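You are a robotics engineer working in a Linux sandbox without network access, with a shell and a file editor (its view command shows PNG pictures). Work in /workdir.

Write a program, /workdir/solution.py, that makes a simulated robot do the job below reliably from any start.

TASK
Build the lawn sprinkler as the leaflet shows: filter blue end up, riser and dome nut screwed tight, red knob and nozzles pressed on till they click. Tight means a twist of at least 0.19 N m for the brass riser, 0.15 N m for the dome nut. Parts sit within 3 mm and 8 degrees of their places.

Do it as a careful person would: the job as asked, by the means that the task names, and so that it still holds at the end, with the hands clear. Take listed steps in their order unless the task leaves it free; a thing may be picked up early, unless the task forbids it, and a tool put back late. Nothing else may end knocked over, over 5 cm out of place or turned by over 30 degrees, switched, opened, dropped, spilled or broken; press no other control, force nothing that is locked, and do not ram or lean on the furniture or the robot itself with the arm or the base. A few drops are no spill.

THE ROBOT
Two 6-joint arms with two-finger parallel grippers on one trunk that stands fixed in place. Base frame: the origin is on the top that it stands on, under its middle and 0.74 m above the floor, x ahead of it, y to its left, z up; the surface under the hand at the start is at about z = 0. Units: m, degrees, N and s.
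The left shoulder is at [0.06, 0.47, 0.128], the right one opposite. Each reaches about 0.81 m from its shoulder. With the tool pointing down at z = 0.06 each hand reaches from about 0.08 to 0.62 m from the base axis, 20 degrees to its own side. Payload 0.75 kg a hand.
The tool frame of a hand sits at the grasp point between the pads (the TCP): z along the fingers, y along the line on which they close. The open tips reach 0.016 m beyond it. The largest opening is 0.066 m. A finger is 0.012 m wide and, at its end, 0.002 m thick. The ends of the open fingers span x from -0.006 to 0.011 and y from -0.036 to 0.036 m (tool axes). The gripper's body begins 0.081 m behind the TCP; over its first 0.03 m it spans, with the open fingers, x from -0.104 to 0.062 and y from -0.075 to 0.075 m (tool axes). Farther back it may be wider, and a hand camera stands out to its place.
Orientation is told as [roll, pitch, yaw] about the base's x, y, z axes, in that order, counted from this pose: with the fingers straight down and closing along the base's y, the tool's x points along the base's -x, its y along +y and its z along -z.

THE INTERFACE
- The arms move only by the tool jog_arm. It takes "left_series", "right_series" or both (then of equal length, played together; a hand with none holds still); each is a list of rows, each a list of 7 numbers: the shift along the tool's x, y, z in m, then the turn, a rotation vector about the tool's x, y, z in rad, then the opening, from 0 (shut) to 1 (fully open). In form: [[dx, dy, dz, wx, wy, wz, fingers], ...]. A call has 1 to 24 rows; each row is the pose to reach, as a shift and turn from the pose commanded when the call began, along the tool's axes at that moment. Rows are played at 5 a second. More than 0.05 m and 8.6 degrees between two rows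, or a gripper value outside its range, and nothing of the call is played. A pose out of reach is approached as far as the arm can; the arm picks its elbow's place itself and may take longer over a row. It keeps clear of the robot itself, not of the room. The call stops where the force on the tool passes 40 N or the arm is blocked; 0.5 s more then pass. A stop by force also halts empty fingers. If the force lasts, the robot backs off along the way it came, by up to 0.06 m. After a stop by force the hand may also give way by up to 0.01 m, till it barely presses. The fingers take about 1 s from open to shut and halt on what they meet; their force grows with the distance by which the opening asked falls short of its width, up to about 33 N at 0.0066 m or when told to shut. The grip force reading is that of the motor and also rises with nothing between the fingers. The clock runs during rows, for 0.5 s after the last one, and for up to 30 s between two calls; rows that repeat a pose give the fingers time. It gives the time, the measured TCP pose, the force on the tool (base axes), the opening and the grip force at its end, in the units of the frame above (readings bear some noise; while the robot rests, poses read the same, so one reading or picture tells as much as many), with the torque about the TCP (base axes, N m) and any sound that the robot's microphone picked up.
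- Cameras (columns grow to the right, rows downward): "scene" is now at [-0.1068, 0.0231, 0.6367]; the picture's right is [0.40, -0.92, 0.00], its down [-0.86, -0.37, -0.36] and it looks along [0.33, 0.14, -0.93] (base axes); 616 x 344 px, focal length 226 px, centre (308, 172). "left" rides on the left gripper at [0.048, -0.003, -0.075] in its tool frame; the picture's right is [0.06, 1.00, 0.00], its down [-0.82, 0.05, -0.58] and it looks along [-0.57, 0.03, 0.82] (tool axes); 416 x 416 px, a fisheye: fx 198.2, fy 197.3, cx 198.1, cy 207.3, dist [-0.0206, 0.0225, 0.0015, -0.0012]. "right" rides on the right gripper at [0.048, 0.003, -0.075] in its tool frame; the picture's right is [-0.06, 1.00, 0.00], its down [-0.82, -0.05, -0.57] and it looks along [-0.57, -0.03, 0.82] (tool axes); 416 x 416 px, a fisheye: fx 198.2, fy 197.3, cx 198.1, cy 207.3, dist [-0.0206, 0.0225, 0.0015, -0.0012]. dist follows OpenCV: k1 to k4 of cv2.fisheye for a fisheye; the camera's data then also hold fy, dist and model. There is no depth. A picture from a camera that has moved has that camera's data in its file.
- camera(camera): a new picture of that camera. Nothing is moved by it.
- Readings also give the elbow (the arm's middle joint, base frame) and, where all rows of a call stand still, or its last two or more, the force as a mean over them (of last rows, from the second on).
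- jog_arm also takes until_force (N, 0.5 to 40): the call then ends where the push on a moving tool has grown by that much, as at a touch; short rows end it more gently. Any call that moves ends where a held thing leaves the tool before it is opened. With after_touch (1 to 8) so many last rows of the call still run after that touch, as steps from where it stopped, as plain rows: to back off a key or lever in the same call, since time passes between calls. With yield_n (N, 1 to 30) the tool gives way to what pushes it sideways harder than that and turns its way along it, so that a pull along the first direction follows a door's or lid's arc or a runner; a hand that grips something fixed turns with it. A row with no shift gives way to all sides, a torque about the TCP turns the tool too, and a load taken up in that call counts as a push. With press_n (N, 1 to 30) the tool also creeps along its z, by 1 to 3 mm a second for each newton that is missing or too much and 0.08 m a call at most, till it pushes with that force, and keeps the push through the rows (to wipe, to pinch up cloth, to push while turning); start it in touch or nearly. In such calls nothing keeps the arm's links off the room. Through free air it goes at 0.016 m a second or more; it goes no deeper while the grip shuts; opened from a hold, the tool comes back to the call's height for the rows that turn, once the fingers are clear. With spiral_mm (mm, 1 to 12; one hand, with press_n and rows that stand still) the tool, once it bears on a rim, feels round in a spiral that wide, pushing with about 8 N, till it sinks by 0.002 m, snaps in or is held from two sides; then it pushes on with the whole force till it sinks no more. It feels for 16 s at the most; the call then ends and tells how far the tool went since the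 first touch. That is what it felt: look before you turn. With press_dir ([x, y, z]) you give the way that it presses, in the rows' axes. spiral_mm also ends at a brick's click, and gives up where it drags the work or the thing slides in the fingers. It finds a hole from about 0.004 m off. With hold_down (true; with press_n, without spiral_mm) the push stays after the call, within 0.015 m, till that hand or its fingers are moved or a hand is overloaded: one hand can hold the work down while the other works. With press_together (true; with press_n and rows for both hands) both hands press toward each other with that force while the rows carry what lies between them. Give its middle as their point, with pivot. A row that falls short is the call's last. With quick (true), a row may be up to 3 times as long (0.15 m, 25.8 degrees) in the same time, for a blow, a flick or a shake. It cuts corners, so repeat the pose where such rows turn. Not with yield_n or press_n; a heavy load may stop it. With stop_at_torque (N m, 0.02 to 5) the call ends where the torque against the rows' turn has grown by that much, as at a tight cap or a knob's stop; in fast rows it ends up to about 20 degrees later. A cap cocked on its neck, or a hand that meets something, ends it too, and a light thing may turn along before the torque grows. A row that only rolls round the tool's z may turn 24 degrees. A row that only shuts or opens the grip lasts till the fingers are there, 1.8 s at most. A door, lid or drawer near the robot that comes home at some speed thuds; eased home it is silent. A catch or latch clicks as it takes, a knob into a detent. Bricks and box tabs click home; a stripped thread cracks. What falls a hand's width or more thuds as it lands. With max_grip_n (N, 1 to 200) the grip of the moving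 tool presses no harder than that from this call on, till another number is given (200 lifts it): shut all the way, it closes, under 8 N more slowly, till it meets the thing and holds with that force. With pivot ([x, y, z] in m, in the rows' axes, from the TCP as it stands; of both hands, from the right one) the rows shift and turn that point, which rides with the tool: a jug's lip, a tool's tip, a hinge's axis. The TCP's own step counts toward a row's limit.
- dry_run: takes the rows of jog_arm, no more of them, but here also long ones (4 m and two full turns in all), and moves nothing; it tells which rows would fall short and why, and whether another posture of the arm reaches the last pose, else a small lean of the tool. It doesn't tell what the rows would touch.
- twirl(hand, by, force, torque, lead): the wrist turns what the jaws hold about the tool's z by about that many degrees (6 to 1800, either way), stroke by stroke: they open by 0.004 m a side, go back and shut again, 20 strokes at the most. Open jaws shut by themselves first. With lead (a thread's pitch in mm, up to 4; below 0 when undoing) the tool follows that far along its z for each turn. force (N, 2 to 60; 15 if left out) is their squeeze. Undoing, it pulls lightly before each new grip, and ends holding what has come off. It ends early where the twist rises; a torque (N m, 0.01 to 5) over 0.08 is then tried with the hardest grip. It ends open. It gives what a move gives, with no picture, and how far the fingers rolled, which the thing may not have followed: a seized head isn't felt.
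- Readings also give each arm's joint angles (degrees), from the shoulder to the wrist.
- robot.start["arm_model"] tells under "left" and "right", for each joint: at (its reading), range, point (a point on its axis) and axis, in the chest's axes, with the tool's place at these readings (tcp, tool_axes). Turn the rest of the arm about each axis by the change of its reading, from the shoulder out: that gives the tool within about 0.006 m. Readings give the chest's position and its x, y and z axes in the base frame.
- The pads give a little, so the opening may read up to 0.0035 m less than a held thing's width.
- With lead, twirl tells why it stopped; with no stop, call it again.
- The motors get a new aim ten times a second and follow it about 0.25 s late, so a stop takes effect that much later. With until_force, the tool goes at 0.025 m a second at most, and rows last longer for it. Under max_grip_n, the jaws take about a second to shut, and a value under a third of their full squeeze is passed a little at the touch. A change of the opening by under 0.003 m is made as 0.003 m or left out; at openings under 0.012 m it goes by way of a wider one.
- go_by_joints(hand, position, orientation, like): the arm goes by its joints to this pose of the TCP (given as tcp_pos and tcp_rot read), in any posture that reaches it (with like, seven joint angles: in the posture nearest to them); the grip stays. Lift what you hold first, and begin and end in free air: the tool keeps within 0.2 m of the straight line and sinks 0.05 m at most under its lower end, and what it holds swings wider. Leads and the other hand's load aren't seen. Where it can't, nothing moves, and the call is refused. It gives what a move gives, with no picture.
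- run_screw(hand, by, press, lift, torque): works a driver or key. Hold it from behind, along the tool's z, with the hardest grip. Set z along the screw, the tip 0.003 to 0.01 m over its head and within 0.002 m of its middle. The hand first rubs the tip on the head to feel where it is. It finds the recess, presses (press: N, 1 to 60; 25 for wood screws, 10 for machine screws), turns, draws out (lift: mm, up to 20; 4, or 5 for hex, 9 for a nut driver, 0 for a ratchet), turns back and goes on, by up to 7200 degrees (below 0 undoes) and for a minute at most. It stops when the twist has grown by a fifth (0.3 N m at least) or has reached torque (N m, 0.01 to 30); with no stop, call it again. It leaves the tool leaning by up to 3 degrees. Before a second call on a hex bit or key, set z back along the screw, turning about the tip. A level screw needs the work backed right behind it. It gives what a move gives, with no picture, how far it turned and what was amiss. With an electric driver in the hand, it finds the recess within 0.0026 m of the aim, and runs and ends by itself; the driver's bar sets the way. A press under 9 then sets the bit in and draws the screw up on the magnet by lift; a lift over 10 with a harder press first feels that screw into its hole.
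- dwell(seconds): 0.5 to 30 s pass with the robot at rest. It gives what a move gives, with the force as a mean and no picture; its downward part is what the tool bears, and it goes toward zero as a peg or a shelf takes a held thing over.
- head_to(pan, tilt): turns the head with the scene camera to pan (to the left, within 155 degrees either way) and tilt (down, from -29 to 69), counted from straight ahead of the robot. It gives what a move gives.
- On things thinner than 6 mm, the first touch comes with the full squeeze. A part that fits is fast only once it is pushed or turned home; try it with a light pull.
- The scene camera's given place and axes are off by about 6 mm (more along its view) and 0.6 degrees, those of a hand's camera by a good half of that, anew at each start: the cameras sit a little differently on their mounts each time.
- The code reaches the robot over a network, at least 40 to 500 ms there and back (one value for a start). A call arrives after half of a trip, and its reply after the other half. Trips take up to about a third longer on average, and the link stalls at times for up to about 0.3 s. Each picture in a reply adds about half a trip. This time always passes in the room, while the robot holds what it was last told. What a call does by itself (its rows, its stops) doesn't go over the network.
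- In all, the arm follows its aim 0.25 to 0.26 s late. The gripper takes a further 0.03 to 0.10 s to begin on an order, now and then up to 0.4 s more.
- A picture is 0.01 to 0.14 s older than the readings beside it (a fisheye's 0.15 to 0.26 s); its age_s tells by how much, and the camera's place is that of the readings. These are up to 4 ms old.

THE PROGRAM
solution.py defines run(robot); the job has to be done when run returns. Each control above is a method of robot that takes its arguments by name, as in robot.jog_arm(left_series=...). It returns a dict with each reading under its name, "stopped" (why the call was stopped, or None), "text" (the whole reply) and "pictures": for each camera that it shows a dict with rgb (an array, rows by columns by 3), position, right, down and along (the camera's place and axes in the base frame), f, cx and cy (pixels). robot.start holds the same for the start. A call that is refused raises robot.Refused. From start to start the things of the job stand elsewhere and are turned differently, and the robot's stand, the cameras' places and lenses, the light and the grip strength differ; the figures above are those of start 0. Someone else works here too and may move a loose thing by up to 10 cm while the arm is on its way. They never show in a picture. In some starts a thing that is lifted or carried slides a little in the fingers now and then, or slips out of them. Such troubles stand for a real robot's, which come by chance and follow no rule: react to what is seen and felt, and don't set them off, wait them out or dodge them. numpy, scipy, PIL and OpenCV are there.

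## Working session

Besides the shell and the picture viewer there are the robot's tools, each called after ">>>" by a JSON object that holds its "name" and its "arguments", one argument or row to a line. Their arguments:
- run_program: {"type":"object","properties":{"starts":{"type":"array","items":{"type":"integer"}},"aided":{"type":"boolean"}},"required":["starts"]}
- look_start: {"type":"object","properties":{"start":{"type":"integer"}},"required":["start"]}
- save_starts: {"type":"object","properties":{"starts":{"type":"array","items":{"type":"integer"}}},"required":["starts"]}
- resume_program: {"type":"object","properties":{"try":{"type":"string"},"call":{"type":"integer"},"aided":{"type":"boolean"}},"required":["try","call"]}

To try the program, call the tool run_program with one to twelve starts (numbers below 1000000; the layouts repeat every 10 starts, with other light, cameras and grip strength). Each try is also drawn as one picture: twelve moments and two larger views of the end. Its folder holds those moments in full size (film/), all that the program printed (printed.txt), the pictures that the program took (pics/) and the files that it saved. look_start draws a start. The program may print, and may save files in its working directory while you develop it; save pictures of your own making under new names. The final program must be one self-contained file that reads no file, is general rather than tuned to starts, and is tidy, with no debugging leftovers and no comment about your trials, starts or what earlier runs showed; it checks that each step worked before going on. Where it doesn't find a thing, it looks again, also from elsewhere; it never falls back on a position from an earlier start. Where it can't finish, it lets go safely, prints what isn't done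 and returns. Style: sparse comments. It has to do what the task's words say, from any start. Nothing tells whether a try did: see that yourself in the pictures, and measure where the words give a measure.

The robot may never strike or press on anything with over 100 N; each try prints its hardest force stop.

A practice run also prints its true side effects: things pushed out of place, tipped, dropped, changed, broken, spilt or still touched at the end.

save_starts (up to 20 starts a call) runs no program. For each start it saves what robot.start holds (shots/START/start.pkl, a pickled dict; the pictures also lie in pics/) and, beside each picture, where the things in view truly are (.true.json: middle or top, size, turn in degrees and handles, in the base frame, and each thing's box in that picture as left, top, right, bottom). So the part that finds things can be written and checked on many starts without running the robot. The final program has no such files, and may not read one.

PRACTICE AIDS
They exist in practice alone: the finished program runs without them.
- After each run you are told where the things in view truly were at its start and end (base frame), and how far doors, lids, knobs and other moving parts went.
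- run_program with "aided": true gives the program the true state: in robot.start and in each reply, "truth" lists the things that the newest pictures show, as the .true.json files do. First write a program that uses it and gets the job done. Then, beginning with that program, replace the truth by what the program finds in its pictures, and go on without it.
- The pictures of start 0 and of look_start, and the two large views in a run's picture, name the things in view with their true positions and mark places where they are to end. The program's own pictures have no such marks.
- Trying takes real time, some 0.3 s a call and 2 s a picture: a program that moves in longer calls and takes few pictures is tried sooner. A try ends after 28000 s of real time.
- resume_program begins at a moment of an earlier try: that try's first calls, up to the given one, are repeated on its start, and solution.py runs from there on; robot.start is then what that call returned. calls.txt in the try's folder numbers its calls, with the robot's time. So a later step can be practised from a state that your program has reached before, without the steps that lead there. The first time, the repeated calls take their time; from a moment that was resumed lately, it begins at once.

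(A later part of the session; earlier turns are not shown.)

```bash
cd /workdir/dev; wc -l *.py; cat mk.sh; cat core.py kin.py
```

```text
   170 arm.py
    29 arm0.py
    33 base0.py
   347 core.py
    12 e1.py
     7 e10.py
    17 e11.py
    23 e2.py
    26 e3.py
    41 e4.py
    38 e5.py
    38 e6.py
    15 e7.py
    47 e8.py
    23 e9.py
   120 gauge.py
   181 hands.py
    93 job.py
    81 kin.py
    42 log0.py
    20 notes.py
   174 parts.py
    53 plan.py
    12 resume.py
   158 room.py
   179 scout.py
   155 sight.py
     1 state.py
   103 tools.py
  2238 total
#!/bin/bash
cd /workdir/dev; cat core.py kin.py parts.py sight.py arm.py room.py gauge.py scout.py hands.py job.py "$@" log0.py > ../solution.py; cd ..; python3 -c "import solution"; date
from collections import namedtuple
from contextlib import suppress
from copy import copy
from functools import cached_property, partial

import cv2
import numpy as np
from scipy.optimize import least_squares
from scipy.spatial import ConvexHull
from scipy.spatial.transform import Rotation as Rot

X, Y, Z = np.eye(3)
DOWN = np.diag([-1.0, 1.0, -1.0])
MM = 0.001


# ---------------------------------------------------------------- geometry

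def unit(v):
    v = np.asarray(v, float)
    return v / np.maximum(np.linalg.norm(v, axis=-1, keepdims=True), 1e-12)


def turn(axis, degrees):
    return Rot.from_rotvec(unit(axis) * np.radians(degrees)).as_matrix()


def rotvec(R):
    return Rot.from_matrix(R).as_rotvec()


def frame(p=(0, 0, 0), R=np.eye(3)):
    T = np.zeros(np.broadcast_shapes(np.shape(p)[:-1], np.shape(R)[:-2]) + (4, 4))
    T[..., :3, :3], T[..., :3, 3], T[..., 3, 3] = R, p, 1
    return T


def inv(T):
    R = np.swapaxes(T[..., :3, :3], -1, -2)
    return frame(-(R @ T[..., :3, 3:])[..., 0], R)


def apply(T, P):
    return np.asarray(P) @ T[:3, :3].T + T[:3, 3]


def shifted(T, d):
    return frame(T[..., :3, 3] + d, T[..., :3, :3])


def difference(A, B):
    """Shift and rotation vector that lead from pose B to pose A."""
    return np.concatenate([A[..., :3, 3] - B[..., :3, 3],
                           rotvec(A[..., :3, :3] @ np.swapaxes(B[..., :3, :3], -1, -2))], -1)


def twist(x):
    return frame(x[:3], Rot.from_rotvec(x[3:]).as_matrix())


def angle(a, b):
    return float(np.degrees(np.arccos(np.clip(unit(a) @ unit(b), -1, 1))))


def align(a, b):
    n = np.cross(a, b)
    if np.linalg.norm(n) < 1e-9:
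        return np.eye(3) if np.dot(a, b) > 0 else turn(np.cross(a, [0.3, 0.5, 0.81]), 180)
    return turn(n, angle(a, b))


def heading(degrees):
    return np.array([np.cos(np.radians(degrees)), np.sin(np.radians(degrees)), 0.0 * degrees])


def bearing(v):
    return float(np.degrees(np.arctan2(v[1], v[0])))


def wrap(degrees, period=360.0):
    return (degrees + period / 2) % period - period / 2


# ---------------------------------------------------------------- pictures

TABLE, GREEN, BRASS, RED, ORANGE, BLUE, WHITE, WOOD, DARK, GREY = range(10)


def ramp(v, lo, hi):
    return np.clip((v - lo) / (hi - lo), 0, 1)


class View:
    """One picture: its lens, its stated pose and a score for each colour."""

    def __init__(self, pic):
        self.pose = frame(pic['position'], Rot.from_matrix(np.column_stack(
            [pic['right'], pic['down'], pic['along']])).as_matrix())
        self.f = np.array([pic['f'], pic.get('fy', pic['f'])], float)
        self.c = np.array([pic['cx'], pic['cy']], float) - 0.5
        self.dist = np.array(pic['dist'], float) if pic.get('model') == 'fisheye' else None
        self.rgb = np.asarray(pic['rgb'], np.float32)
        self.size = np.array(self.rgb.shape[1::-1])
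        self.colour = self._scores(cv2.GaussianBlur(self.rgb, (0, 0), 0.6))
        self.free = np.ones(self.rgb.shape[:2], np.float32)
        self.clutter = []

    def hide(self, solids, pose):
        """Leaves out of any search what these solids cover."""
        px = np.stack(np.meshgrid(*[np.arange(n // 2) * 2 + 0.5 for n in self.size]), -1)
        hit = np.isfinite(cast([(solids, inv(self.pose) @ pose)], self.rays(px).reshape(-1, 3))[0])
        cover = cv2.dilate(hit.reshape(px.shape[:2]).astype(np.float32), np.ones((3, 3)))
        self.free *= 1 - cv2.resize(cover, tuple(self.size))

    @staticmethod
    def _scores(rgb):
        r, g, b = np.moveaxis(0.65 * np.log((rgb + 8) / (285 - rgb)), 2, 0)
        top = rgb.max(2)
        sample = np.stack([r - g, g - b], -1)[(rgb.min(2) > 55) & (top < 245)][::5]
        neutral = np.array([0.09, 0.19])
        for reach in (0.25, 0.18, 0.1, 0.1):
            near = np.linalg.norm(sample - neutral, axis=1) < reach
            if near.sum() > 50:
                neutral = np.median(sample[near], axis=0)
        rg, gb = r - g - neutral[0], g - b - neutral[1]
        hue, sat = np.degrees(np.arctan2(gb, rg)), np.hypot(rg, gb)
        s = np.zeros(rgb.shape[:2] + (10,), np.float32)
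        s[..., GREEN] = ramp(-rg, 0.08, 0.3) * ramp(gb, -0.2, -0.05)
        s[..., BLUE] = ramp(-gb, 0.18, 0.45) * ramp(-rg, 0.02, 0.2)
        s[..., BRASS] = ramp(gb, 0.17, 0.55) * ramp(hue, 46, 58) * ramp(-hue, -108, -96)
        s[..., RED] = ramp(rg, 0.25, 0.7) * ramp(-hue, -15, -6) * ramp(hue, -50, -30)
        s[..., ORANGE] = ramp(rg, 0.18, 0.55) * ramp(hue, 4, 13) * ramp(-hue, -52, -40)
        s[..., WOOD] = ramp(sat, 0.07, 0.18) * ramp(-sat, -0.7, -0.45) * ramp(hue, 15, 30) * ramp(-hue, -80, -62)
        plain = ramp(-sat, -0.36, -0.16)
        lit = top[(top > 60) & (sat < 0.2)]
        level = top / (np.median(lit) if len(lit) else 150)
        s[..., DARK] = ramp(-level, -0.55, -0.35) * ramp(-sat, -0.55, -0.3)
        s[..., WHITE] = plain * np.maximum(0.5 + 1.5 * np.log(level + 0.01), 0)
        s[..., TABLE] = s[..., GREY] = plain * (1 - s[..., DARK])
        return s

    def project(self, P):
        """Pixels of points given in the camera's own frame."""
        P = np.asarray(P, float)
        if self.dist is None:
            return P[..., :2] / np.maximum(P[..., 2:], 1e-6) * self.f + self.c
        r = np.maximum(np.hypot(P[..., 0], P[..., 1]), 1e-12)
        return P[..., :2] * (self._bend(np.arctan2(r, P[..., 2])) / r)[..., None] * self.f + self.c

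    def _bend(self, t):
        k, u = self.dist, t * t
        return t * (1 + u * (k[0] + u * (k[1] + u * (k[2] + u * k[3]))))

    def rays(self, px):
        q = (np.asarray(px, float) - self.c) / self.f
        if self.dist is None:
            return unit(np.concatenate([q, np.ones_like(q[..., :1])], -1))
        r = np.maximum(np.linalg.norm(q, axis=-1), 1e-12)
        t = np.minimum(r, 1.6)
        for _ in range(5):
            t = t * np.minimum(r, 1.6) / self._bend(t)
        return np.concatenate([q * (np.sin(t) / r)[..., None], np.cos(t)[..., None]], -1)

    def inside(self, px, margin=3):
        ok = np.all((px > margin) & (px < self.size - 1 - margin), -1)
        if self.dist is not None:
            ok &= np.linalg.norm(px - self.c, axis=-1) < 205 - margin
        return ok

    def sample(self, image, px):
        px = np.asarray(px, np.float32)
        x0 = np.clip(np.floor(px[..., 0]).astype(int), 0, self.size[0] - 2)
        y0 = np.clip(np.floor(px[..., 1]).astype(int), 0, self.size[1] - 2)
        a, b = np.clip(px[..., 0] - x0, 0, 1), np.clip(px[..., 1] - y0, 0, 1)
        if image.ndim == 3:
            a, b = a[..., None], b[..., None]
        return ((image[y0, x0] * (1 - a) + image[y0, x0 + 1] * a) * (1 - b)
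                + (image[y0 + 1, x0] * (1 - a) + image[y0 + 1, x0 + 1] * a) * b)


# ---------------------------------------------------------------- solids

class Lathe:
    """A solid of revolution; the profile lists (radius, height, colour of the next face) in mm."""

    def __init__(self, profile, at=(0, 0, 0), axis=Z, traced=True):
        self.T = frame(np.array(at, float) * MM, align(Z, axis))
        p = np.array([q[:2] for q in profile], float) * MM
        self.r0, self.z0, self.r1, self.z1 = p[:-1, 0], p[:-1, 1], p[1:, 0], p[1:, 1]
        self.colours = np.array([q[2] for q in profile[:-1]])
        self.rims = p[p[:, 0] > 0]
        self.traced = traced
        self.centre = np.array([0, 0, (p[:, 1].min() + p[:, 1].max()) / 2])
        self.reach = np.hypot(p[:, 0], p[:, 1] - self.centre[2]).max()

    def cast(self, o, d):
        dz = np.where(np.abs(d[:, 2:]) < 1e-9, 1e-9, d[:, 2:])
        flat = np.abs(self.z1 - self.z0) < 1e-7
        k = (self.r1 - self.r0) / np.where(flat, 1, self.z1 - self.z0)
        ro = self.r0 + k * (o[2] - self.z0)
        dd, od, oo = (d[:, :2] ** 2).sum(1, keepdims=True), d[:, :2] @ o[:2, None], o[:2] @ o[:2]
        a, b, c = dd - (k * dz) ** 2, od - ro * k * dz, oo - ro ** 2
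        a = np.where(np.abs(a) < 1e-12, 1e-12, a)
        disc = b * b - a * c
        root = np.sqrt(np.maximum(disc, 0))
        best = np.full(a.shape, np.inf)
        for t in ((-b - root) / a, (-b + root) / a):
            z = o[2] + t * dz
            ok = ~flat & (disc > 0) & (t > 0) & ((z - self.z0) * (z - self.z1) <= 0)
            best = np.where(ok, np.minimum(best, t), best)
        t = (self.z0 - o[2]) / dz
        r = np.sqrt(np.maximum(oo + 2 * t * od + t * t * dd, 0))
        best = np.where(flat & (t > 0) & ((r - self.r0) * (r - self.r1) <= 0), t, best)
        face = best.argmin(1)
        return best.min(1), self.colours[face]

    def contour(self, o, spacing):
        P, D = [], []
        for r, z in self.rims:
            a = np.linspace(0, 2 * np.pi, int(np.clip(2 * np.pi * r / spacing, 16, 150)), endpoint=False)
            P.append(np.column_stack([r * np.cos(a), r * np.sin(a), np.full(len(a), z)]))
            D.append(np.column_stack([-np.sin(a), np.cos(a), 0 * a]))
        for r0, z0, r1, z1 in zip(self.r0, self.z0, self.r1, self.z1):
            if abs(z1 - z0) < 1e-7:
                continue
            c = (r0 + (r1 - r0) / (z1 - z0) * (o[2] - z0)) / max(np.hypot(o[0], o[1]), 1e-9)
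            if abs(c) >= 1:
                continue
            n = int(max(1, round(np.hypot(r1 - r0, z1 - z0) / spacing)))
            s = (np.arange(n)[:, None] + 0.5) / n
            for a in np.arctan2(o[1], o[0]) + np.arccos(c) * np.array([1, -1]):
                e = np.array([np.cos(a), np.sin(a), 0])
                p0, p1 = r0 * e + z0 * Z, r1 * e + z1 * Z
                P.append(p0 + s * (p1 - p0))
                D.append(np.tile(unit(p1 - p0), (n, 1)))
        return np.vstack(P), np.vstack(D)


class Block:
    """A convex solid spanned by its corners, in mm."""

    def __init__(self, corners, colour, traced=True):
        pts = np.array(corners, float) * MM
        hull = ConvexHull(pts)
        self.T, self.colour, self.traced = np.eye(4), colour, traced
        self.planes = np.unique(hull.equations.round(7), axis=0)
        self.centre = pts.mean(0)
        self.reach = np.linalg.norm(pts - self.centre, axis=1).max()
        self.edges = []
        for i, (face, others) in enumerate(zip(hull.simplices, hull.neighbors)):
            for k, j in enumerate(others):
                if j > i and hull.equations[i, :3] @ hull.equations[j, :3] < 0.9999:
                    self.edges.append(pts[np.delete(face, k)])

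    def cast(self, o, d):
        slope = d @ self.planes[:, :3].T
        t = -(self.planes[:, :3] @ o + self.planes[:, 3]) / np.where(np.abs(slope) < 1e-12, 1e-12, slope)
        enter = np.where(slope < 0, t, -np.inf).max(1)
        leave = np.where(slope >= 0, t, np.inf).min(1)
        return np.where((enter < leave) & (enter > 0), enter, np.inf), np.full(len(d), self.colour)

    def contour(self, o, spacing):
        P, D = [], []
        for a, b in self.edges:
            n = int(np.clip(np.linalg.norm(b - a) / spacing, 1, 60))
            P.append(a + (np.arange(n)[:, None] + 0.5) / n * (b - a))
            D.append(np.tile(unit(b - a), (n, 1)))
        return np.vstack(P), np.vstack(D)


def cast(items, rays):
    """Depth, colour and item met by each ray; items are (solids, pose in the camera's frame)."""
    depth, colour, owner = np.full(len(rays), np.inf), np.full(len(rays), TABLE), np.full(len(rays), -1)
    for i, (solids, T) in enumerate(items):
        for solid in solids:
            A = T @ solid.T
            c = apply(A, solid.centre)
            near = np.flatnonzero(c @ c - np.maximum(rays @ c, 0) ** 2 < solid.reach ** 2)
            if len(near):
                t, col = solid.cast(inv(A)[:3, 3], rays[near] @ A[:3, :3])
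                hit = t < depth[near]
                depth[near[hit]], colour[near[hit]], owner[near[hit]] = t[hit], col[hit], i
    return depth, colour, owner


def outline(view, items, index, step=2.0):
    """Points of one item where the picture should change colour: place, normal and both colours."""
    solids, T = items[index]
    P, D = [], []
    for solid in solids:
        if solid.traced:
            A = T @ solid.T
            far = np.linalg.norm(apply(A, solid.centre))
            p, d = solid.contour(inv(A)[:3, 3], step * far / view.f[0])
            P.append(apply(A, p))
            D.append(d @ A[:3, :3].T)
    P, D = np.vstack(P), np.vstack(D)
    px = view.project(P)
    normal = unit(view.project(P + D * 1e-4) - px)[:, ::-1] * [1, -1]
    keep = view.inside(px) & (P[:, 2] > 0.005)
    P, px, normal = P[keep], px[keep], normal[keep]
    n = len(P)
    depth, colour, owner = (v.reshape(2, n) for v in cast(
        items, view.rays(np.vstack([px - 0.08 * normal, px + 0.08 * normal]))))
    far = np.linalg.norm(P, axis=1)
    keep = ((colour[0] != colour[1]) & (np.abs(depth.min(0) - far) < 0.025 * far)
            & (owner[depth.argmin(0), np.arange(n)] == index))
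    P, px, normal, colour = P[keep], px[keep], normal[keep], colour[:, keep]
    wider = cast(items, view.rays(np.vstack([px - 1.8 * normal, px + 1.8 * normal])))[1].reshape(2, -1)
    keep = (wider == colour).all(0)
    return P[keep], px[keep], normal[keep], colour[:, keep]


def find_edges(view, px, normal, colour, reach):
    """Offset along each normal to the best matching edge, and how good the match is."""
    pad = 4
    s = np.arange(-2 * reach - pad, 2 * reach + pad + 1) * 0.5
    line = px[:, None] + s[None, :, None] * normal[:, None]
    rgb = view.sample(view.rgb, line)
    scores = view.sample(view.colour, line)
    row = np.arange(len(px))
    a, b = scores[row, :, colour[0]], scores[row, :, colour[1]]
    n = len(s) - 2 * pad

    def at(v, k):
        return v[:, pad + k:pad + k + n]

    def before(v):
        return (at(v, -4) + at(v, -3)) / 2

    def after(v):
        return (at(v, 4) + at(v, 3)) / 2

    drop, rise = np.clip(before(a) - after(a), 0, 1), np.clip(after(b) - before(b), 0, 1)
    vague = np.isin(colour, (TABLE, GREY))
    match = np.where(vague[:1].T, rise * (0.4 + 0.6 * before(a)),
                     np.where(vague[1:].T, drop * (0.4 + 0.6 * after(b)), np.sqrt(drop * rise)))
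    hidden = np.maximum(before(scores[..., DARK]), after(scores[..., DARK]))
    match *= np.where((colour == DARK).any(0)[:, None], 1, 1 - 0.9 * hidden)
    slope = np.linalg.norm(at(rgb, 1) - at(rgb, -1), axis=2)
    merit = match * np.sqrt(slope) * (1 - 0.3 * (s[pad:-pad] / reach) ** 2)
    k = merit.argmax(1)
    window = rgb[row[:, None], k[:, None] + np.arange(2 * pad + 1)]
    lo, hi = window[:, :2].mean(1), window[:, -2:].mean(1)
    mix = np.einsum('nkc,nc->nk', window - lo[:, None], hi - lo) / (((hi - lo) ** 2).sum(1)[:, None] + 1e-6)
    offset = s[pad + k] - 0.5 * (np.clip(mix[:, 1:-1], -0.1, 1.1) - 0.5).sum(1)
    return offset, match[row, k]


# ---------------------------------------------------------------- the arm's kinematics

LIMITS = np.array([[-62, 74], [-98, 66], [24, 168], [-124, 124], [16, 119], [-166, 166]], float)
LINKS = np.array([[0, 0, 0], [0, 0, 0], [0.05955, 0, 0.3], [0, 0, 0.2], [0, 0, 0.1], [0, 0, 0.105]])
TOOL = 0.0948


def about(axis, degrees):
    a = np.radians(degrees)
    i, j, k = (2, 0, 1) if axis == 'y' else (0, 1, 2)
    R = np.zeros(np.shape(a) + (3, 3))
    R[..., i, i] = R[..., j, j] = np.cos(a)
    R[..., j, i], R[..., i, j], R[..., k, k] = np.sin(a), -np.sin(a), 1
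    return R


class Chain:
    def __init__(self, shoulder, sense):
        self.shoulder, self.sense = np.array(shoulder, float), sense

    def links(self, q):
        """Origins and axes of the six links, for one posture or for many."""
        q = np.asarray(q, float)
        p, R, points, axes = self.shoulder + np.zeros(q.shape[:-1] + (3,)), np.eye(3), [], []
        for j, kind in enumerate('zyyzyz'):
            p = p + R @ LINKS[j]
            R = R @ about(kind, q[..., j] * (1 if kind == 'y' else self.sense))
            points.append(p)
            axes.append(R)
        return points, axes

    def joints(self, q):
        """Points and axes of the six joints, and the tool's pose."""
        points, R = self.links(q)
        axes = [r[:, 1] if kind == 'y' else r[:, 2] * self.sense for r, kind in zip(R, 'zyyzyz')]
        return np.array(points), np.array(axes), frame(points[5] + R[5][:, 2] * TOOL, R[5])

    def fk(self, q):
        points, R = self.links(q)
        return frame(points[5] + R[5][..., 2] * TOOL, R[5])

    def jacobian(self, q, point=None):
        points, axes, T = self.joints(q)
        return np.vstack([np.cross(axes, (T[:3, 3] if point is None else point) - points).T, axes.T])

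    def ik(self, T):
        """Joint angles for one pose or for many; not a number where it is out of reach."""
        w = T[..., :3, 3] - T[..., :3, 2] * (TOOL + LINKS[5, 2]) - self.shoulder
        upper, fore = np.linalg.norm(LINKS[2]), LINKS[3, 2] + LINKS[4, 2]
        kink = np.arctan2(LINKS[2, 0], LINKS[2, 2])
        c = ((w * w).sum(-1) - upper ** 2 - fore ** 2) / (2 * upper * fore)
        bend, swing = np.arccos(np.clip(c, -1, 1)), np.arctan2(w[..., 1], w[..., 0])
        lift = (np.arctan2(np.hypot(w[..., 0], w[..., 1]), w[..., 2])
                - np.arctan2(fore * np.sin(bend), upper + fore * c) - kink)
        forearm = about('z', np.degrees(swing)) @ about('y', np.degrees(lift + bend + kink))
        W = np.swapaxes(forearm, -1, -2) @ T[..., :3, :3]
        q = np.stack([swing * self.sense, lift, bend + kink, np.arctan2(W[..., 1, 2], W[..., 0, 2]) * self.sense,
                      np.arccos(np.clip(W[..., 2, 2], -1, 1)),
                      np.arctan2(W[..., 2, 1], -W[..., 2, 0]) * self.sense], -1)
        return np.where(np.abs(c)[..., None] < 1, np.degrees(q), np.nan)


def leeway(q):
    """Degrees left to the nearest joint limit."""
    return np.nan_to_num(np.minimum(q - LIMITS[:, 0], LIMITS[:, 1] - q).min(-1), nan=-99)


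def read_pose(reading, hand):
    return frame(reading[hand + '_tcp_pos'],
                 Rot.from_euler('xyz', reading[hand + '_tcp_rot'], degrees=True).as_matrix() @ DOWN)


def read_joints(reading, hand):
    return np.delete(np.array(reading[hand + '_joint angles'], float), 2)


def grip_axes(azimuth, pitch=0.0):
    """Tool axes: the camera looks toward `azimuth`, and `pitch` swings the fingers that way."""
    return about('z', azimuth) @ about('y', -pitch) @ DOWN
```

```bash
cd /workdir/dev; cat parts.py arm.py
```

```text
# ---------------------------------------------------------------- the things

class Stance:
    """A way of resting on the table, with points that show the thing and points beside it."""

    def __init__(self, solids, colours, pose, period, cell):
        self.pose, self.period, self.cell = pose, period, cell * MM
        extent = max(np.linalg.norm(apply(pose @ s.T, s.centre)[:2]) + s.reach for s in solids) + 0.015
        pitch = self.cell / 3
        line = np.arange(-extent, extent, pitch)
        grid = np.stack(np.meshgrid(line, line, [0.0]), -1).reshape(-1, 3)
        depth, colour, _ = cast([(solids, shifted(pose, -10 * Z))], unit(grid - 10 * Z))
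        solid = np.isfinite(depth).reshape(len(line), -1)
        grid[:, 2] = np.where(solid.ravel(), 10 - depth, 0)
        grid[:, 2] = np.maximum(grid[:, 2] - 0.003, 0.7 * grid[:, 2])
        self.marks = []
        for c in colours:
            own = (colour == c).reshape(solid.shape)
            core = cv2.distanceTransform(own.astype(np.uint8), cv2.DIST_L2, 3).ravel() * pitch
            inner = grid[core > min(0.002, 0.6 * core.max())]
            away = cv2.distanceTransform((~own).astype(np.uint8), cv2.DIST_L2, 3).ravel() * pitch
            outer = grid[(away > 1.3 * self.cell) & (away < 2.6 * self.cell)] * [1, 1, 0] + 0.7 * inner[:, 2].mean() * Z
            self.marks.append((c, scatter(inner, 36), scatter(outer, 36)))
        inner = self.marks[0][1]
        self.core = inner[np.argsort(np.linalg.norm(inner[:, :2], axis=1))[:4]]


def scatter(points, count):
    chosen, far = [0], np.full(len(points), np.inf)
    while len(chosen) < min(count, len(points)):
        far = np.minimum(far, np.linalg.norm(points[:, :2] - points[chosen[-1], :2], axis=1))
        chosen.append(far.argmax())
    return points[chosen]


def lying(radius, middle, droop=0.0):
    return frame(radius * MM * Z, turn(Y, 90 + droop)) @ frame(-middle * MM * Z)


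PITCHES = (0, 5, 10, 17, 25, 35, 45, 55, 70, 90, 110, 130)


class Hold:
    """A way of pinching a thing: how far up its axis, how wide it is there, how far the hand may lean from it."""

    def __init__(self, height, width, lean, azimuths=range(0, 360, 10), centred=False):
        self.height, self.width, self.azimuths = height * MM, width * MM, np.array(azimuths, float)
        self.pitches = np.array([sign * p for p in PITCHES if p <= lean for sign in ((1, -1) if p else (1,))], float)
        self.pinch = np.array([0 if centred else 2.7, 0, 13]) * MM

    def tool(self, pitch, azimuth):
        """The tool's pose in the thing's frame."""
        R, a = grip_axes(azimuth, pitch), np.radians(pitch)
        height = np.maximum(self.height, (1.5 + 3 * np.cos(a) + 5.3 * np.abs(np.sin(a))) * MM * (np.abs(pitch) < 60))
        return frame(height[..., None] * Z - R @ self.pinch, R)

    def level(self, pitch):
        """The same, on the side that is up when the thing lies."""
        return self.tool(pitch, 180.0 * (pitch < 0))


class EndHold(Hold):
    """Pinching a lying thing from end to end; the sign of the pitch tells which way round."""

    def __init__(self, length):
        super().__init__(length / 2, length, 0)
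        self.pitches = np.array([1.0, -1.0])

    def tool(self, pitch, azimuth):
        R = about('z', azimuth) @ about('x', 90 * pitch) @ about('y', 90)
        return frame(self.height * Z - R @ self.pinch, R)

    def level(self, pitch):
        return self.tool(pitch, 0.0)


class Kind:
    """A sort of thing. Its frame has z along its axis, from the lower end; sizes are in mm.

    `bulk` lists cylinders (x, y, z, radius, half height) that fill it. It is fitted in the first of its `holds`
    and moved about in the others."""

    def __init__(self, name, solids, colours, rests, bulk, holds=(None,), squeeze=200, cell=3.0, faint=0.45):
        self.name, self.solids, self.colours, self.rests, self.cell = name, solids, colours, rests, cell
        self.bulk, self.final, self.holds, self.squeeze = np.array(bulk, float) * MM, holds[0], holds[1:], squeeze
        self.faint, self.period = faint, next(period for pose, period in rests if pose[2, 2] > 0.9)
        self.middle = Z * ((self.bulk[:, 2] + self.bulk[:, 4]).max() / 2)

    @cached_property
    def stances(self):
        return [Stance(self.solids, self.colours, pose, period, self.cell) for pose, period in self.rests]


def prism(radius, z0, z1, sides):
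    return [radius * heading(360 * (k + 0.5) / sides) + z * Z for k in range(sides) for z in (z0, z1)]


def box(xs, ys, zs):
    return [(x, y, z) for x in xs for y in ys for z in zs]


UPRIGHT = (np.eye(4), 0)
STEM = np.array([62.3, 0, 0])
BARBS = [68 * heading(a) for a in (0, 120, 240)]

FOOT = Kind('foot', [
    Lathe([(0, 0, GREEN), (85, 0, GREEN), (85, 6.2, GREEN), (21, 24, GREEN), (21, 34, GREEN), (10.6, 34, GREEN),
           (10.6, 45.5, BRASS), (7.05, 45.5, DARK), (7.05, 20, DARK), (0, 20, DARK)]),
    Lathe([(10, 15, GREEN), (10, 95.6, ORANGE), (12.8, 95.6, ORANGE), (12.8, 104, ORANGE), (7.8, 104, ORANGE),
           (7.8, 127, ORANGE), (0, 127, ORANGE)], (0, 0, 16.8), X),
    Lathe([(11, 10, GREEN), (11, 34.4, GREEN), (2.9, 34.4, GREEN), (2.9, 39, BRASS), (2.9, 44, BRASS), (0, 44, BRASS)], STEM)],
    (GREEN, ORANGE), [(np.eye(4), 360)],
    [(0, 0, 4, 85, 4), (0, 0, 8, 76, 6), (0, 0, 10, 55, 10), (0, 0, 17, 34, 8), (0, 0, 30, 21, 4), (0, 0, 40, 11, 6),
     (62, 0, 28, 11, 6.5), (62, 0, 39, 3, 5)] + [(x, 0, 17, 13, 13) for x in (40, 80, 98, 116)],
    [Hold(41, 21, 45)], cell=7)
KNOB = Kind('red knob', [Lathe([(0, 0, RED), (15, 0, RED), (15, 14.5, RED), (13.6, 16, RED), (0, 16, RED)])],
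            (RED,), [UPRIGHT, (lying(15, 8), 360)], [(0, 0, 8, 15, 8)], [Hold(7.5, 30, 25), Hold(7.5, 30, 135), EndHold(16)], cell=4)
FILTER = Kind('filter', [Lathe([(0, 0, GREY), (5, 0, GREY), (6.2, 3, GREY), (6.2, 24, BLUE), (6.4, 24, BLUE),
                                (6.4, 36, BLUE), (0, 36, BLUE)])],
              (BLUE,), [UPRIGHT, (lying(6.4, 30), 360)], [(0, 0, z, 6.4, 4.5) for z in (4.5, 13.5, 22.5, 31.5)],
              [Hold(31.5, 13, 25), Hold(30.5, 13, 135), EndHold(36)], squeeze=14)
RISER = Kind('riser', [
    Block(prism(18.47, 0, 26, 6), BRASS),
    Lathe([(15.5, 25, BRASS), (15.5, 30, BRASS), (8.4, 34.7, BRASS), (8.4, 57, BRASS), (12, 57, BRASS),
           (12, 60.5, BRASS), (4.3, 60.5, BRASS), (4.3, 104.5, BRASS), (3.6, 104.5, BRASS), (3.6, 111, BRASS),
           (2, 113, BRASS), (0, 113, BRASS)])],
    (BRASS,), [(lying(14.1, 45, 6), 360), (np.eye(4), 60)],
    [(0, 0, 7, 17, 7), (0, 0, 22, 17, 8), (0, 0, 37, 8.5, 7), (0, 0, 51, 8.5, 7), (0, 0, 59, 12, 2)]
    + [(0, 0, z, 4.3, 5) for z in (67, 77, 87, 97, 108)],
    [Hold(22.5, 32, 0, range(30, 360, 60), True), Hold(18, 36, 135, range(0, 360, 30))], cell=4)
BUSH = Kind('bush', [Lathe([(5.2, 0, WHITE), (12, 0, WHITE), (12, 8, WHITE), (5.2, 8, WOOD), (5.2, 0, WOOD)])],
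            (WHITE,), [(frame(14 * MM * Z), 0), UPRIGHT, (lying(12, 4), 180)], [(0, 0, 4, 12, 4)],
            [Hold(4.8, 24, 20), Hold(4.8, 24, 135)], faint=0.12)
ROTOR = Kind('rotor', [Lathe([(0, 0, BRASS), (16, 0, BRASS), (16, 28, BRASS), (4.6, 28, DARK), (4.6, 1, DARK),
                              (0, 1, DARK)])]
             + [Lathe([(3.55, 10, BRASS), (3.55, 64, BRASS)], (0, 0, 5.8), b) for b in BARBS]
             + [Lathe([(0, 5, BRASS), (3.6, 5, BRASS), (3.6, 20, BRASS), (7.9, 20, BRASS), (7.9, 23.8, BRASS),
                       (3.05, 23.8, BRASS), (3.05, 31.6, BRASS), (0, 31.6, BRASS)], b) for b in BARBS],
             (BRASS,), [(np.eye(4), 120)],
             [(0, 0, 14, 16, 14)] + [(*(f * b[:2]), z, r, h) for b in BARBS for f, z, r, h in (
                 (0.35, 6, 6, 3.5), (0.55, 6, 6, 3.5), (0.75, 6, 6, 3.5), (1, 13, 8, 11), (1, 28, 3, 4))],
             [Hold(19, 32, 25), Hold(19, 32, 45)], cell=4)
NUT = Kind('dome nut', [Lathe([(0, 0, BRASS), (14.2, 0, BRASS), (14.2, 11.7, BRASS), (11.2, 18, BRASS),
                               (7, 21.5, BRASS), (0, 23, BRASS)])],
           (BRASS,), [UPRIGHT, (lying(14.2, 9), 360)], [(0, 0, 7, 14.2, 7), (0, 0, 18, 11, 5)],
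           [Hold(6.5, 28.4, 0, centred=True), Hold(6.5, 28.4, 135)], cell=4)
NOZZLE = Kind('nozzle', [Lathe([(0, 0, ORANGE), (7.9, 0, ORANGE), (7.9, 15, ORANGE), (4.8, 21, ORANGE),
                                (0, 21, ORANGE)])],
              (ORANGE,), [(lying(8, 10), 360), UPRIGHT], [(0, 0, 5, 8, 5), (0, 0, 15.5, 8, 5.5)],
              [Hold(8.5, 16, 25), Hold(8.5, 16, 135), EndHold(21)])
POSTS = [np.array([x, 0, 14]) for x in (2, 51.5)]
BOARD = Kind('board', [Block(box((-75, 75), (-22, 22), (0, 6)), WOOD), Block(box((-75, -31), (-22, 22), (0, 20)), WOOD)]
             + [Lathe([(0, 0, WHITE), (12, 0, WHITE), (12, 8, WHITE), (0, 8, WHITE)], p) for p in POSTS],
             (WOOD, WHITE), [(np.eye(4), 360)],
             [(x, y, 3, 13, 3) for x in range(-20, 70, 21) for y in (-11, 11)]
             + [(x, y, 10, 13, 10) for x in (-64, -42) for y in (-11, 11)] + [(p[0], 0, 10, 9, 7) for p in POSTS], cell=4)

# The leaflet leans on a stand that faces its own x; the ellipses are its green drawings.
EASEL = np.array([[0.098, 0.0], [-0.058, 0.268], [-0.098, 0.0]])
EASEL_HALF = 0.211
DRAWINGS = np.array([[-159, 222, 38, 19], [-72, 201, 28, 13], [45, 200, 40, 13], [144, 201, 22, 11],
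                     [-57, 114, 20, 9], [-159, 27, 18, 9], [-34, 31, 28, 13], [114, 50, 30, 33]]) * MM
LEAFLET = [Block([(x / MM, y / MM, z / MM) for x, z in EASEL for y in (-EASEL_HALF, EASEL_HALF)], WHITE, False)]


def fingers(gap):
    h = gap / MM / 2
    blades = [[(x, s * (h + y), 16) for x in (-1.6, 8.2) for y in (0.2, 1.8)]
              + [(x, s * (h + y), -14) for x in (-12, 14.4) for y in (3.1, 15)] for s in (1, -1)]
    roots = [[(x, s * (h + y), -13.9) for x in (-12, 14.4) for y in (3.1, 15)]
             + [(x, s * (h + y), -55) for x in (-27, 28) for y in (5, 32)] for s in (1, -1)]
    return [Block(b, DARK) for b in blades] + [Block(b, DARK, False) for b in roots]


# ---------------------------------------------------------------- moving an arm

JAW = 0.066
STIFFNESS = np.array([1.25, 4.4, 4.0, 0.5, 1.7, 0.18])  # N m for each degree that a joint trails


class Trouble(Exception):
    """Something went wrong that a new attempt may mend."""


class Link:
    """The robot, its latest readings and the clicks heard so far."""

    def __init__(self, robot):
        self.robot, self.reading, self.clicks = robot, robot.start, 0

    def call(self, name, **arguments):
        try:
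            self.reading = getattr(self.robot, name)(**arguments)
        except self.robot.Refused as refusal:
            raise Trouble(f'{name} was refused: {refusal}') from None
        self.clicks += 'click' in self.reading['text']
        return self.reading

    def picture(self, camera):
        return View(self.robot.camera(camera=camera)['pictures'][camera])


class Arm:
    """Postures and poses are the true ones, but for `read`, `goal` and `aim`, which are the motors'."""

    def __init__(self, link, hand):
        side = 1 if hand == 'left' else -1
        self.link, self.hand = link, hand
        self.stated = Chain([0.06, 0.47 * side, 0.128], -side)
        self.chain, self.offset = self.stated, np.zeros(6)
        self.mount = inv(self.stated.fk(self.read)) @ View(link.reading['pictures'][hand]).pose
        self.opening, self.load, self.grasp = 1.0, None, None
        self.aim = self.slack = None

    @property
    def read(self):
        """The joint readings, sharpened by those of the tool's pose."""
        q = read_joints(self.link.reading, self.hand)
        weight = np.repeat([15.0, 1.0], 3)
        J = self.stated.jacobian(q) * weight[:, None]
        miss = difference(read_pose(self.link.reading, self.hand), self.stated.fk(q)) * weight
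        return q + np.degrees(np.linalg.solve(J.T @ J + np.eye(6), J.T @ miss))

    @property
    def q(self):
        return self.read + self.offset

    @property
    def pose(self):
        return self.chain.fk(self.q)

    @property
    def gap(self):
        return self.link.reading[self.hand + '_finger_gap']

    def lag(self, q):
        """How far each joint trails its aim for its weight, and how far either way for its friction."""
        points, axes, T = self.stated.joints(q)
        elbow, wrist, tip = ((np.cross(p - points, -Z) * axes).sum(1) for p in (points[2], points[4], T[:3, 3]))
        sag = [0, -1.1 * elbow[1] - 1.3 * wrist[1] - 0.7 * tip[1], 0.05 - 1.9 * wrist[2] - 0.3 * tip[2],
               -2.7 * tip[3], -1.8 * tip[4], 0]
        drag = [0.22, 0.15 + 1.15 * abs(wrist[1]), 0.18 + 0.9 * abs(wrist[2]), 0.15, 0.1 + 1.1 * abs(tip[4]), 0.3]
        return np.array(sag), np.array(drag)

    def sync(self):
        """Makes the commanded pose known, at the start and after a stop."""
        self.slack = np.zeros(6)
        self.aim = self.read + self.lag(self.read)[0]
        T = self.stated.fk(self.aim)
        self.link.call('go_by_joints', hand=self.hand, position=T[:3, 3].tolist(),
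                       orientation=Rot.from_matrix(T[:3, :3] @ DOWN).as_euler('xyz', degrees=True).tolist(),
                       like=np.insert(self.aim, 2, 0).tolist())

    def rows(self, aims):
        D = inv(self.stated.fk(self.aim)) @ self.stated.fk(aims)
        rows = np.column_stack([D[:, :3, 3], rotvec(D[:, :3, :3]), np.full(len(D), self.opening)])
        return {self.hand + '_series': rows.tolist()}

    def play(self, aims, **options):
        for k in range(0, len(aims), 24):
            part = np.array(aims[k:k + 24])
            reply = self.link.call('jog_arm', **self.rows(part), **options)
            self.aim = part[-1]
            if reply['stopped'] or 'as far as the arm can' in reply['text']:
                self.sync()
                raise Trouble(f'the {self.hand} arm was held up: {reply["stopped"] or "out of reach"}')

    def drive(self, postures, push=np.zeros(3), rest=2):
        """Goes through postures, a row each; `push` is a force to exert at the end."""
        aims, last = [], self.read
        for goal in np.array(postures) - self.offset:
            sag, drag = self.lag(goal)
            self.slack = np.clip(self.slack + 4 * (goal - last), -drag, drag)
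            aims.append(goal + sag + self.slack)
            last = goal
        aims[-1] = aims[-1] + self.chain.jacobian(postures[-1])[:3].T @ push / STIFFNESS
        self.play(aims + aims[-1:] * rest)

    def nudge(self, shift):
        """A small shift with no turn commanded, which the motors follow best."""
        drag = 0.8 * self.lag(self.read)[1]
        gain = np.degrees(np.linalg.inv(self.stated.jacobian(self.aim))[:, :3])
        effect = np.radians(self.chain.jacobian(self.q)[:3])
        slack, step = np.clip(self.slack, -drag, drag), shift
        for _ in range(40):
            moved = slack + gain @ step - np.clip(slack + gain @ step, -drag, drag)
            step = step + 0.7 * (shift - effect @ moved)
        aim = self.stated.ik(shifted(self.stated.fk(self.aim), step))
        if leeway(aim) < -3:
            raise Trouble(f'the {self.hand} arm cannot reach')
        self.slack = np.clip(slack + aim - self.aim, -drag, drag)
        self.play([aim] * 2)

    def follow(self, path, pace=0.04):
        """Follows a densely sampled path, by at most `pace` a row, easing in and out."""
        T = self.chain.fk(path)
        d = difference(T[1:], T[:-1])
        effort = np.maximum.reduce([np.linalg.norm(d[:, :3], axis=1) / pace, np.linalg.norm(d[:, 3:], axis=1) / 0.12,
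                                    np.abs(np.diff(path, axis=0)).max(1) / 10])
        run = np.r_[0, np.cumsum(effort + 1e-9)]
        steps = np.cumsum(np.r_[0.6, np.ones(int(run[-1])), 0.4]) if run[-1] > 0.6 else np.ones(1)
        self.drive(np.column_stack([np.interp(steps / steps[-1] * run[-1], run, v) for v in path.T]))

    def line(self, start, end, count=12):
        d = difference(end, start) * np.linspace(0, 1, count)[:, None]
        return self.chain.ik(frame(start[:3, 3] + d[:, :3], Rot.from_rotvec(d[:, 3:]).as_matrix() @ start[:3, :3]))

    def glide(self, pose, pace=0.012):
        path = self.line(self.pose, pose)
        if leeway(path).min() < -2.5:
            raise Trouble(f'the {self.hand} arm cannot reach')
        self.follow(path, pace)

    def close_in(self, pose, tip, way=-Z, patience=3 * MM):
        """Creeps along `way` till the point `tip` of the tool is where `pose` has it, or till it is held up.

        Returns the distance that is left."""
        def miss():
            return apply(pose, tip) - apply(self.pose, tip)

        strain = 0.0
        while miss() @ way > 0.4 * MM and strain < patience:
            before = miss()
            left = before @ way
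            stride = min(left + 0.2 * MM, np.clip(left / 4, 1.2 * MM, 3 * MM))
            self.nudge((0.6 if strain < MM else 0.2) * (before - left * way) + stride * way)
            short = stride - (left - miss() @ way)
            strain = strain + short if short > stride / 2 else max(0.0, 0.7 * strain + short)
            self.link.robot.note(tag='creep', miss=miss(), strain=strain)
        return miss() @ way

    def grip(self, gap, **options):
        self.opening = float(np.clip(gap / JAW, 0, 1))
        self.play([self.aim] * 2, **options)

    def look(self):
        """A picture from the hand, with the camera where it truly is."""
        view = self.link.picture(self.hand)
        view.pose = self.pose @ self.mount
        view.clutter = [(fingers(self.gap), inv(self.mount))]
        view.hide(fingers(self.gap), self.pose)
        return view
```

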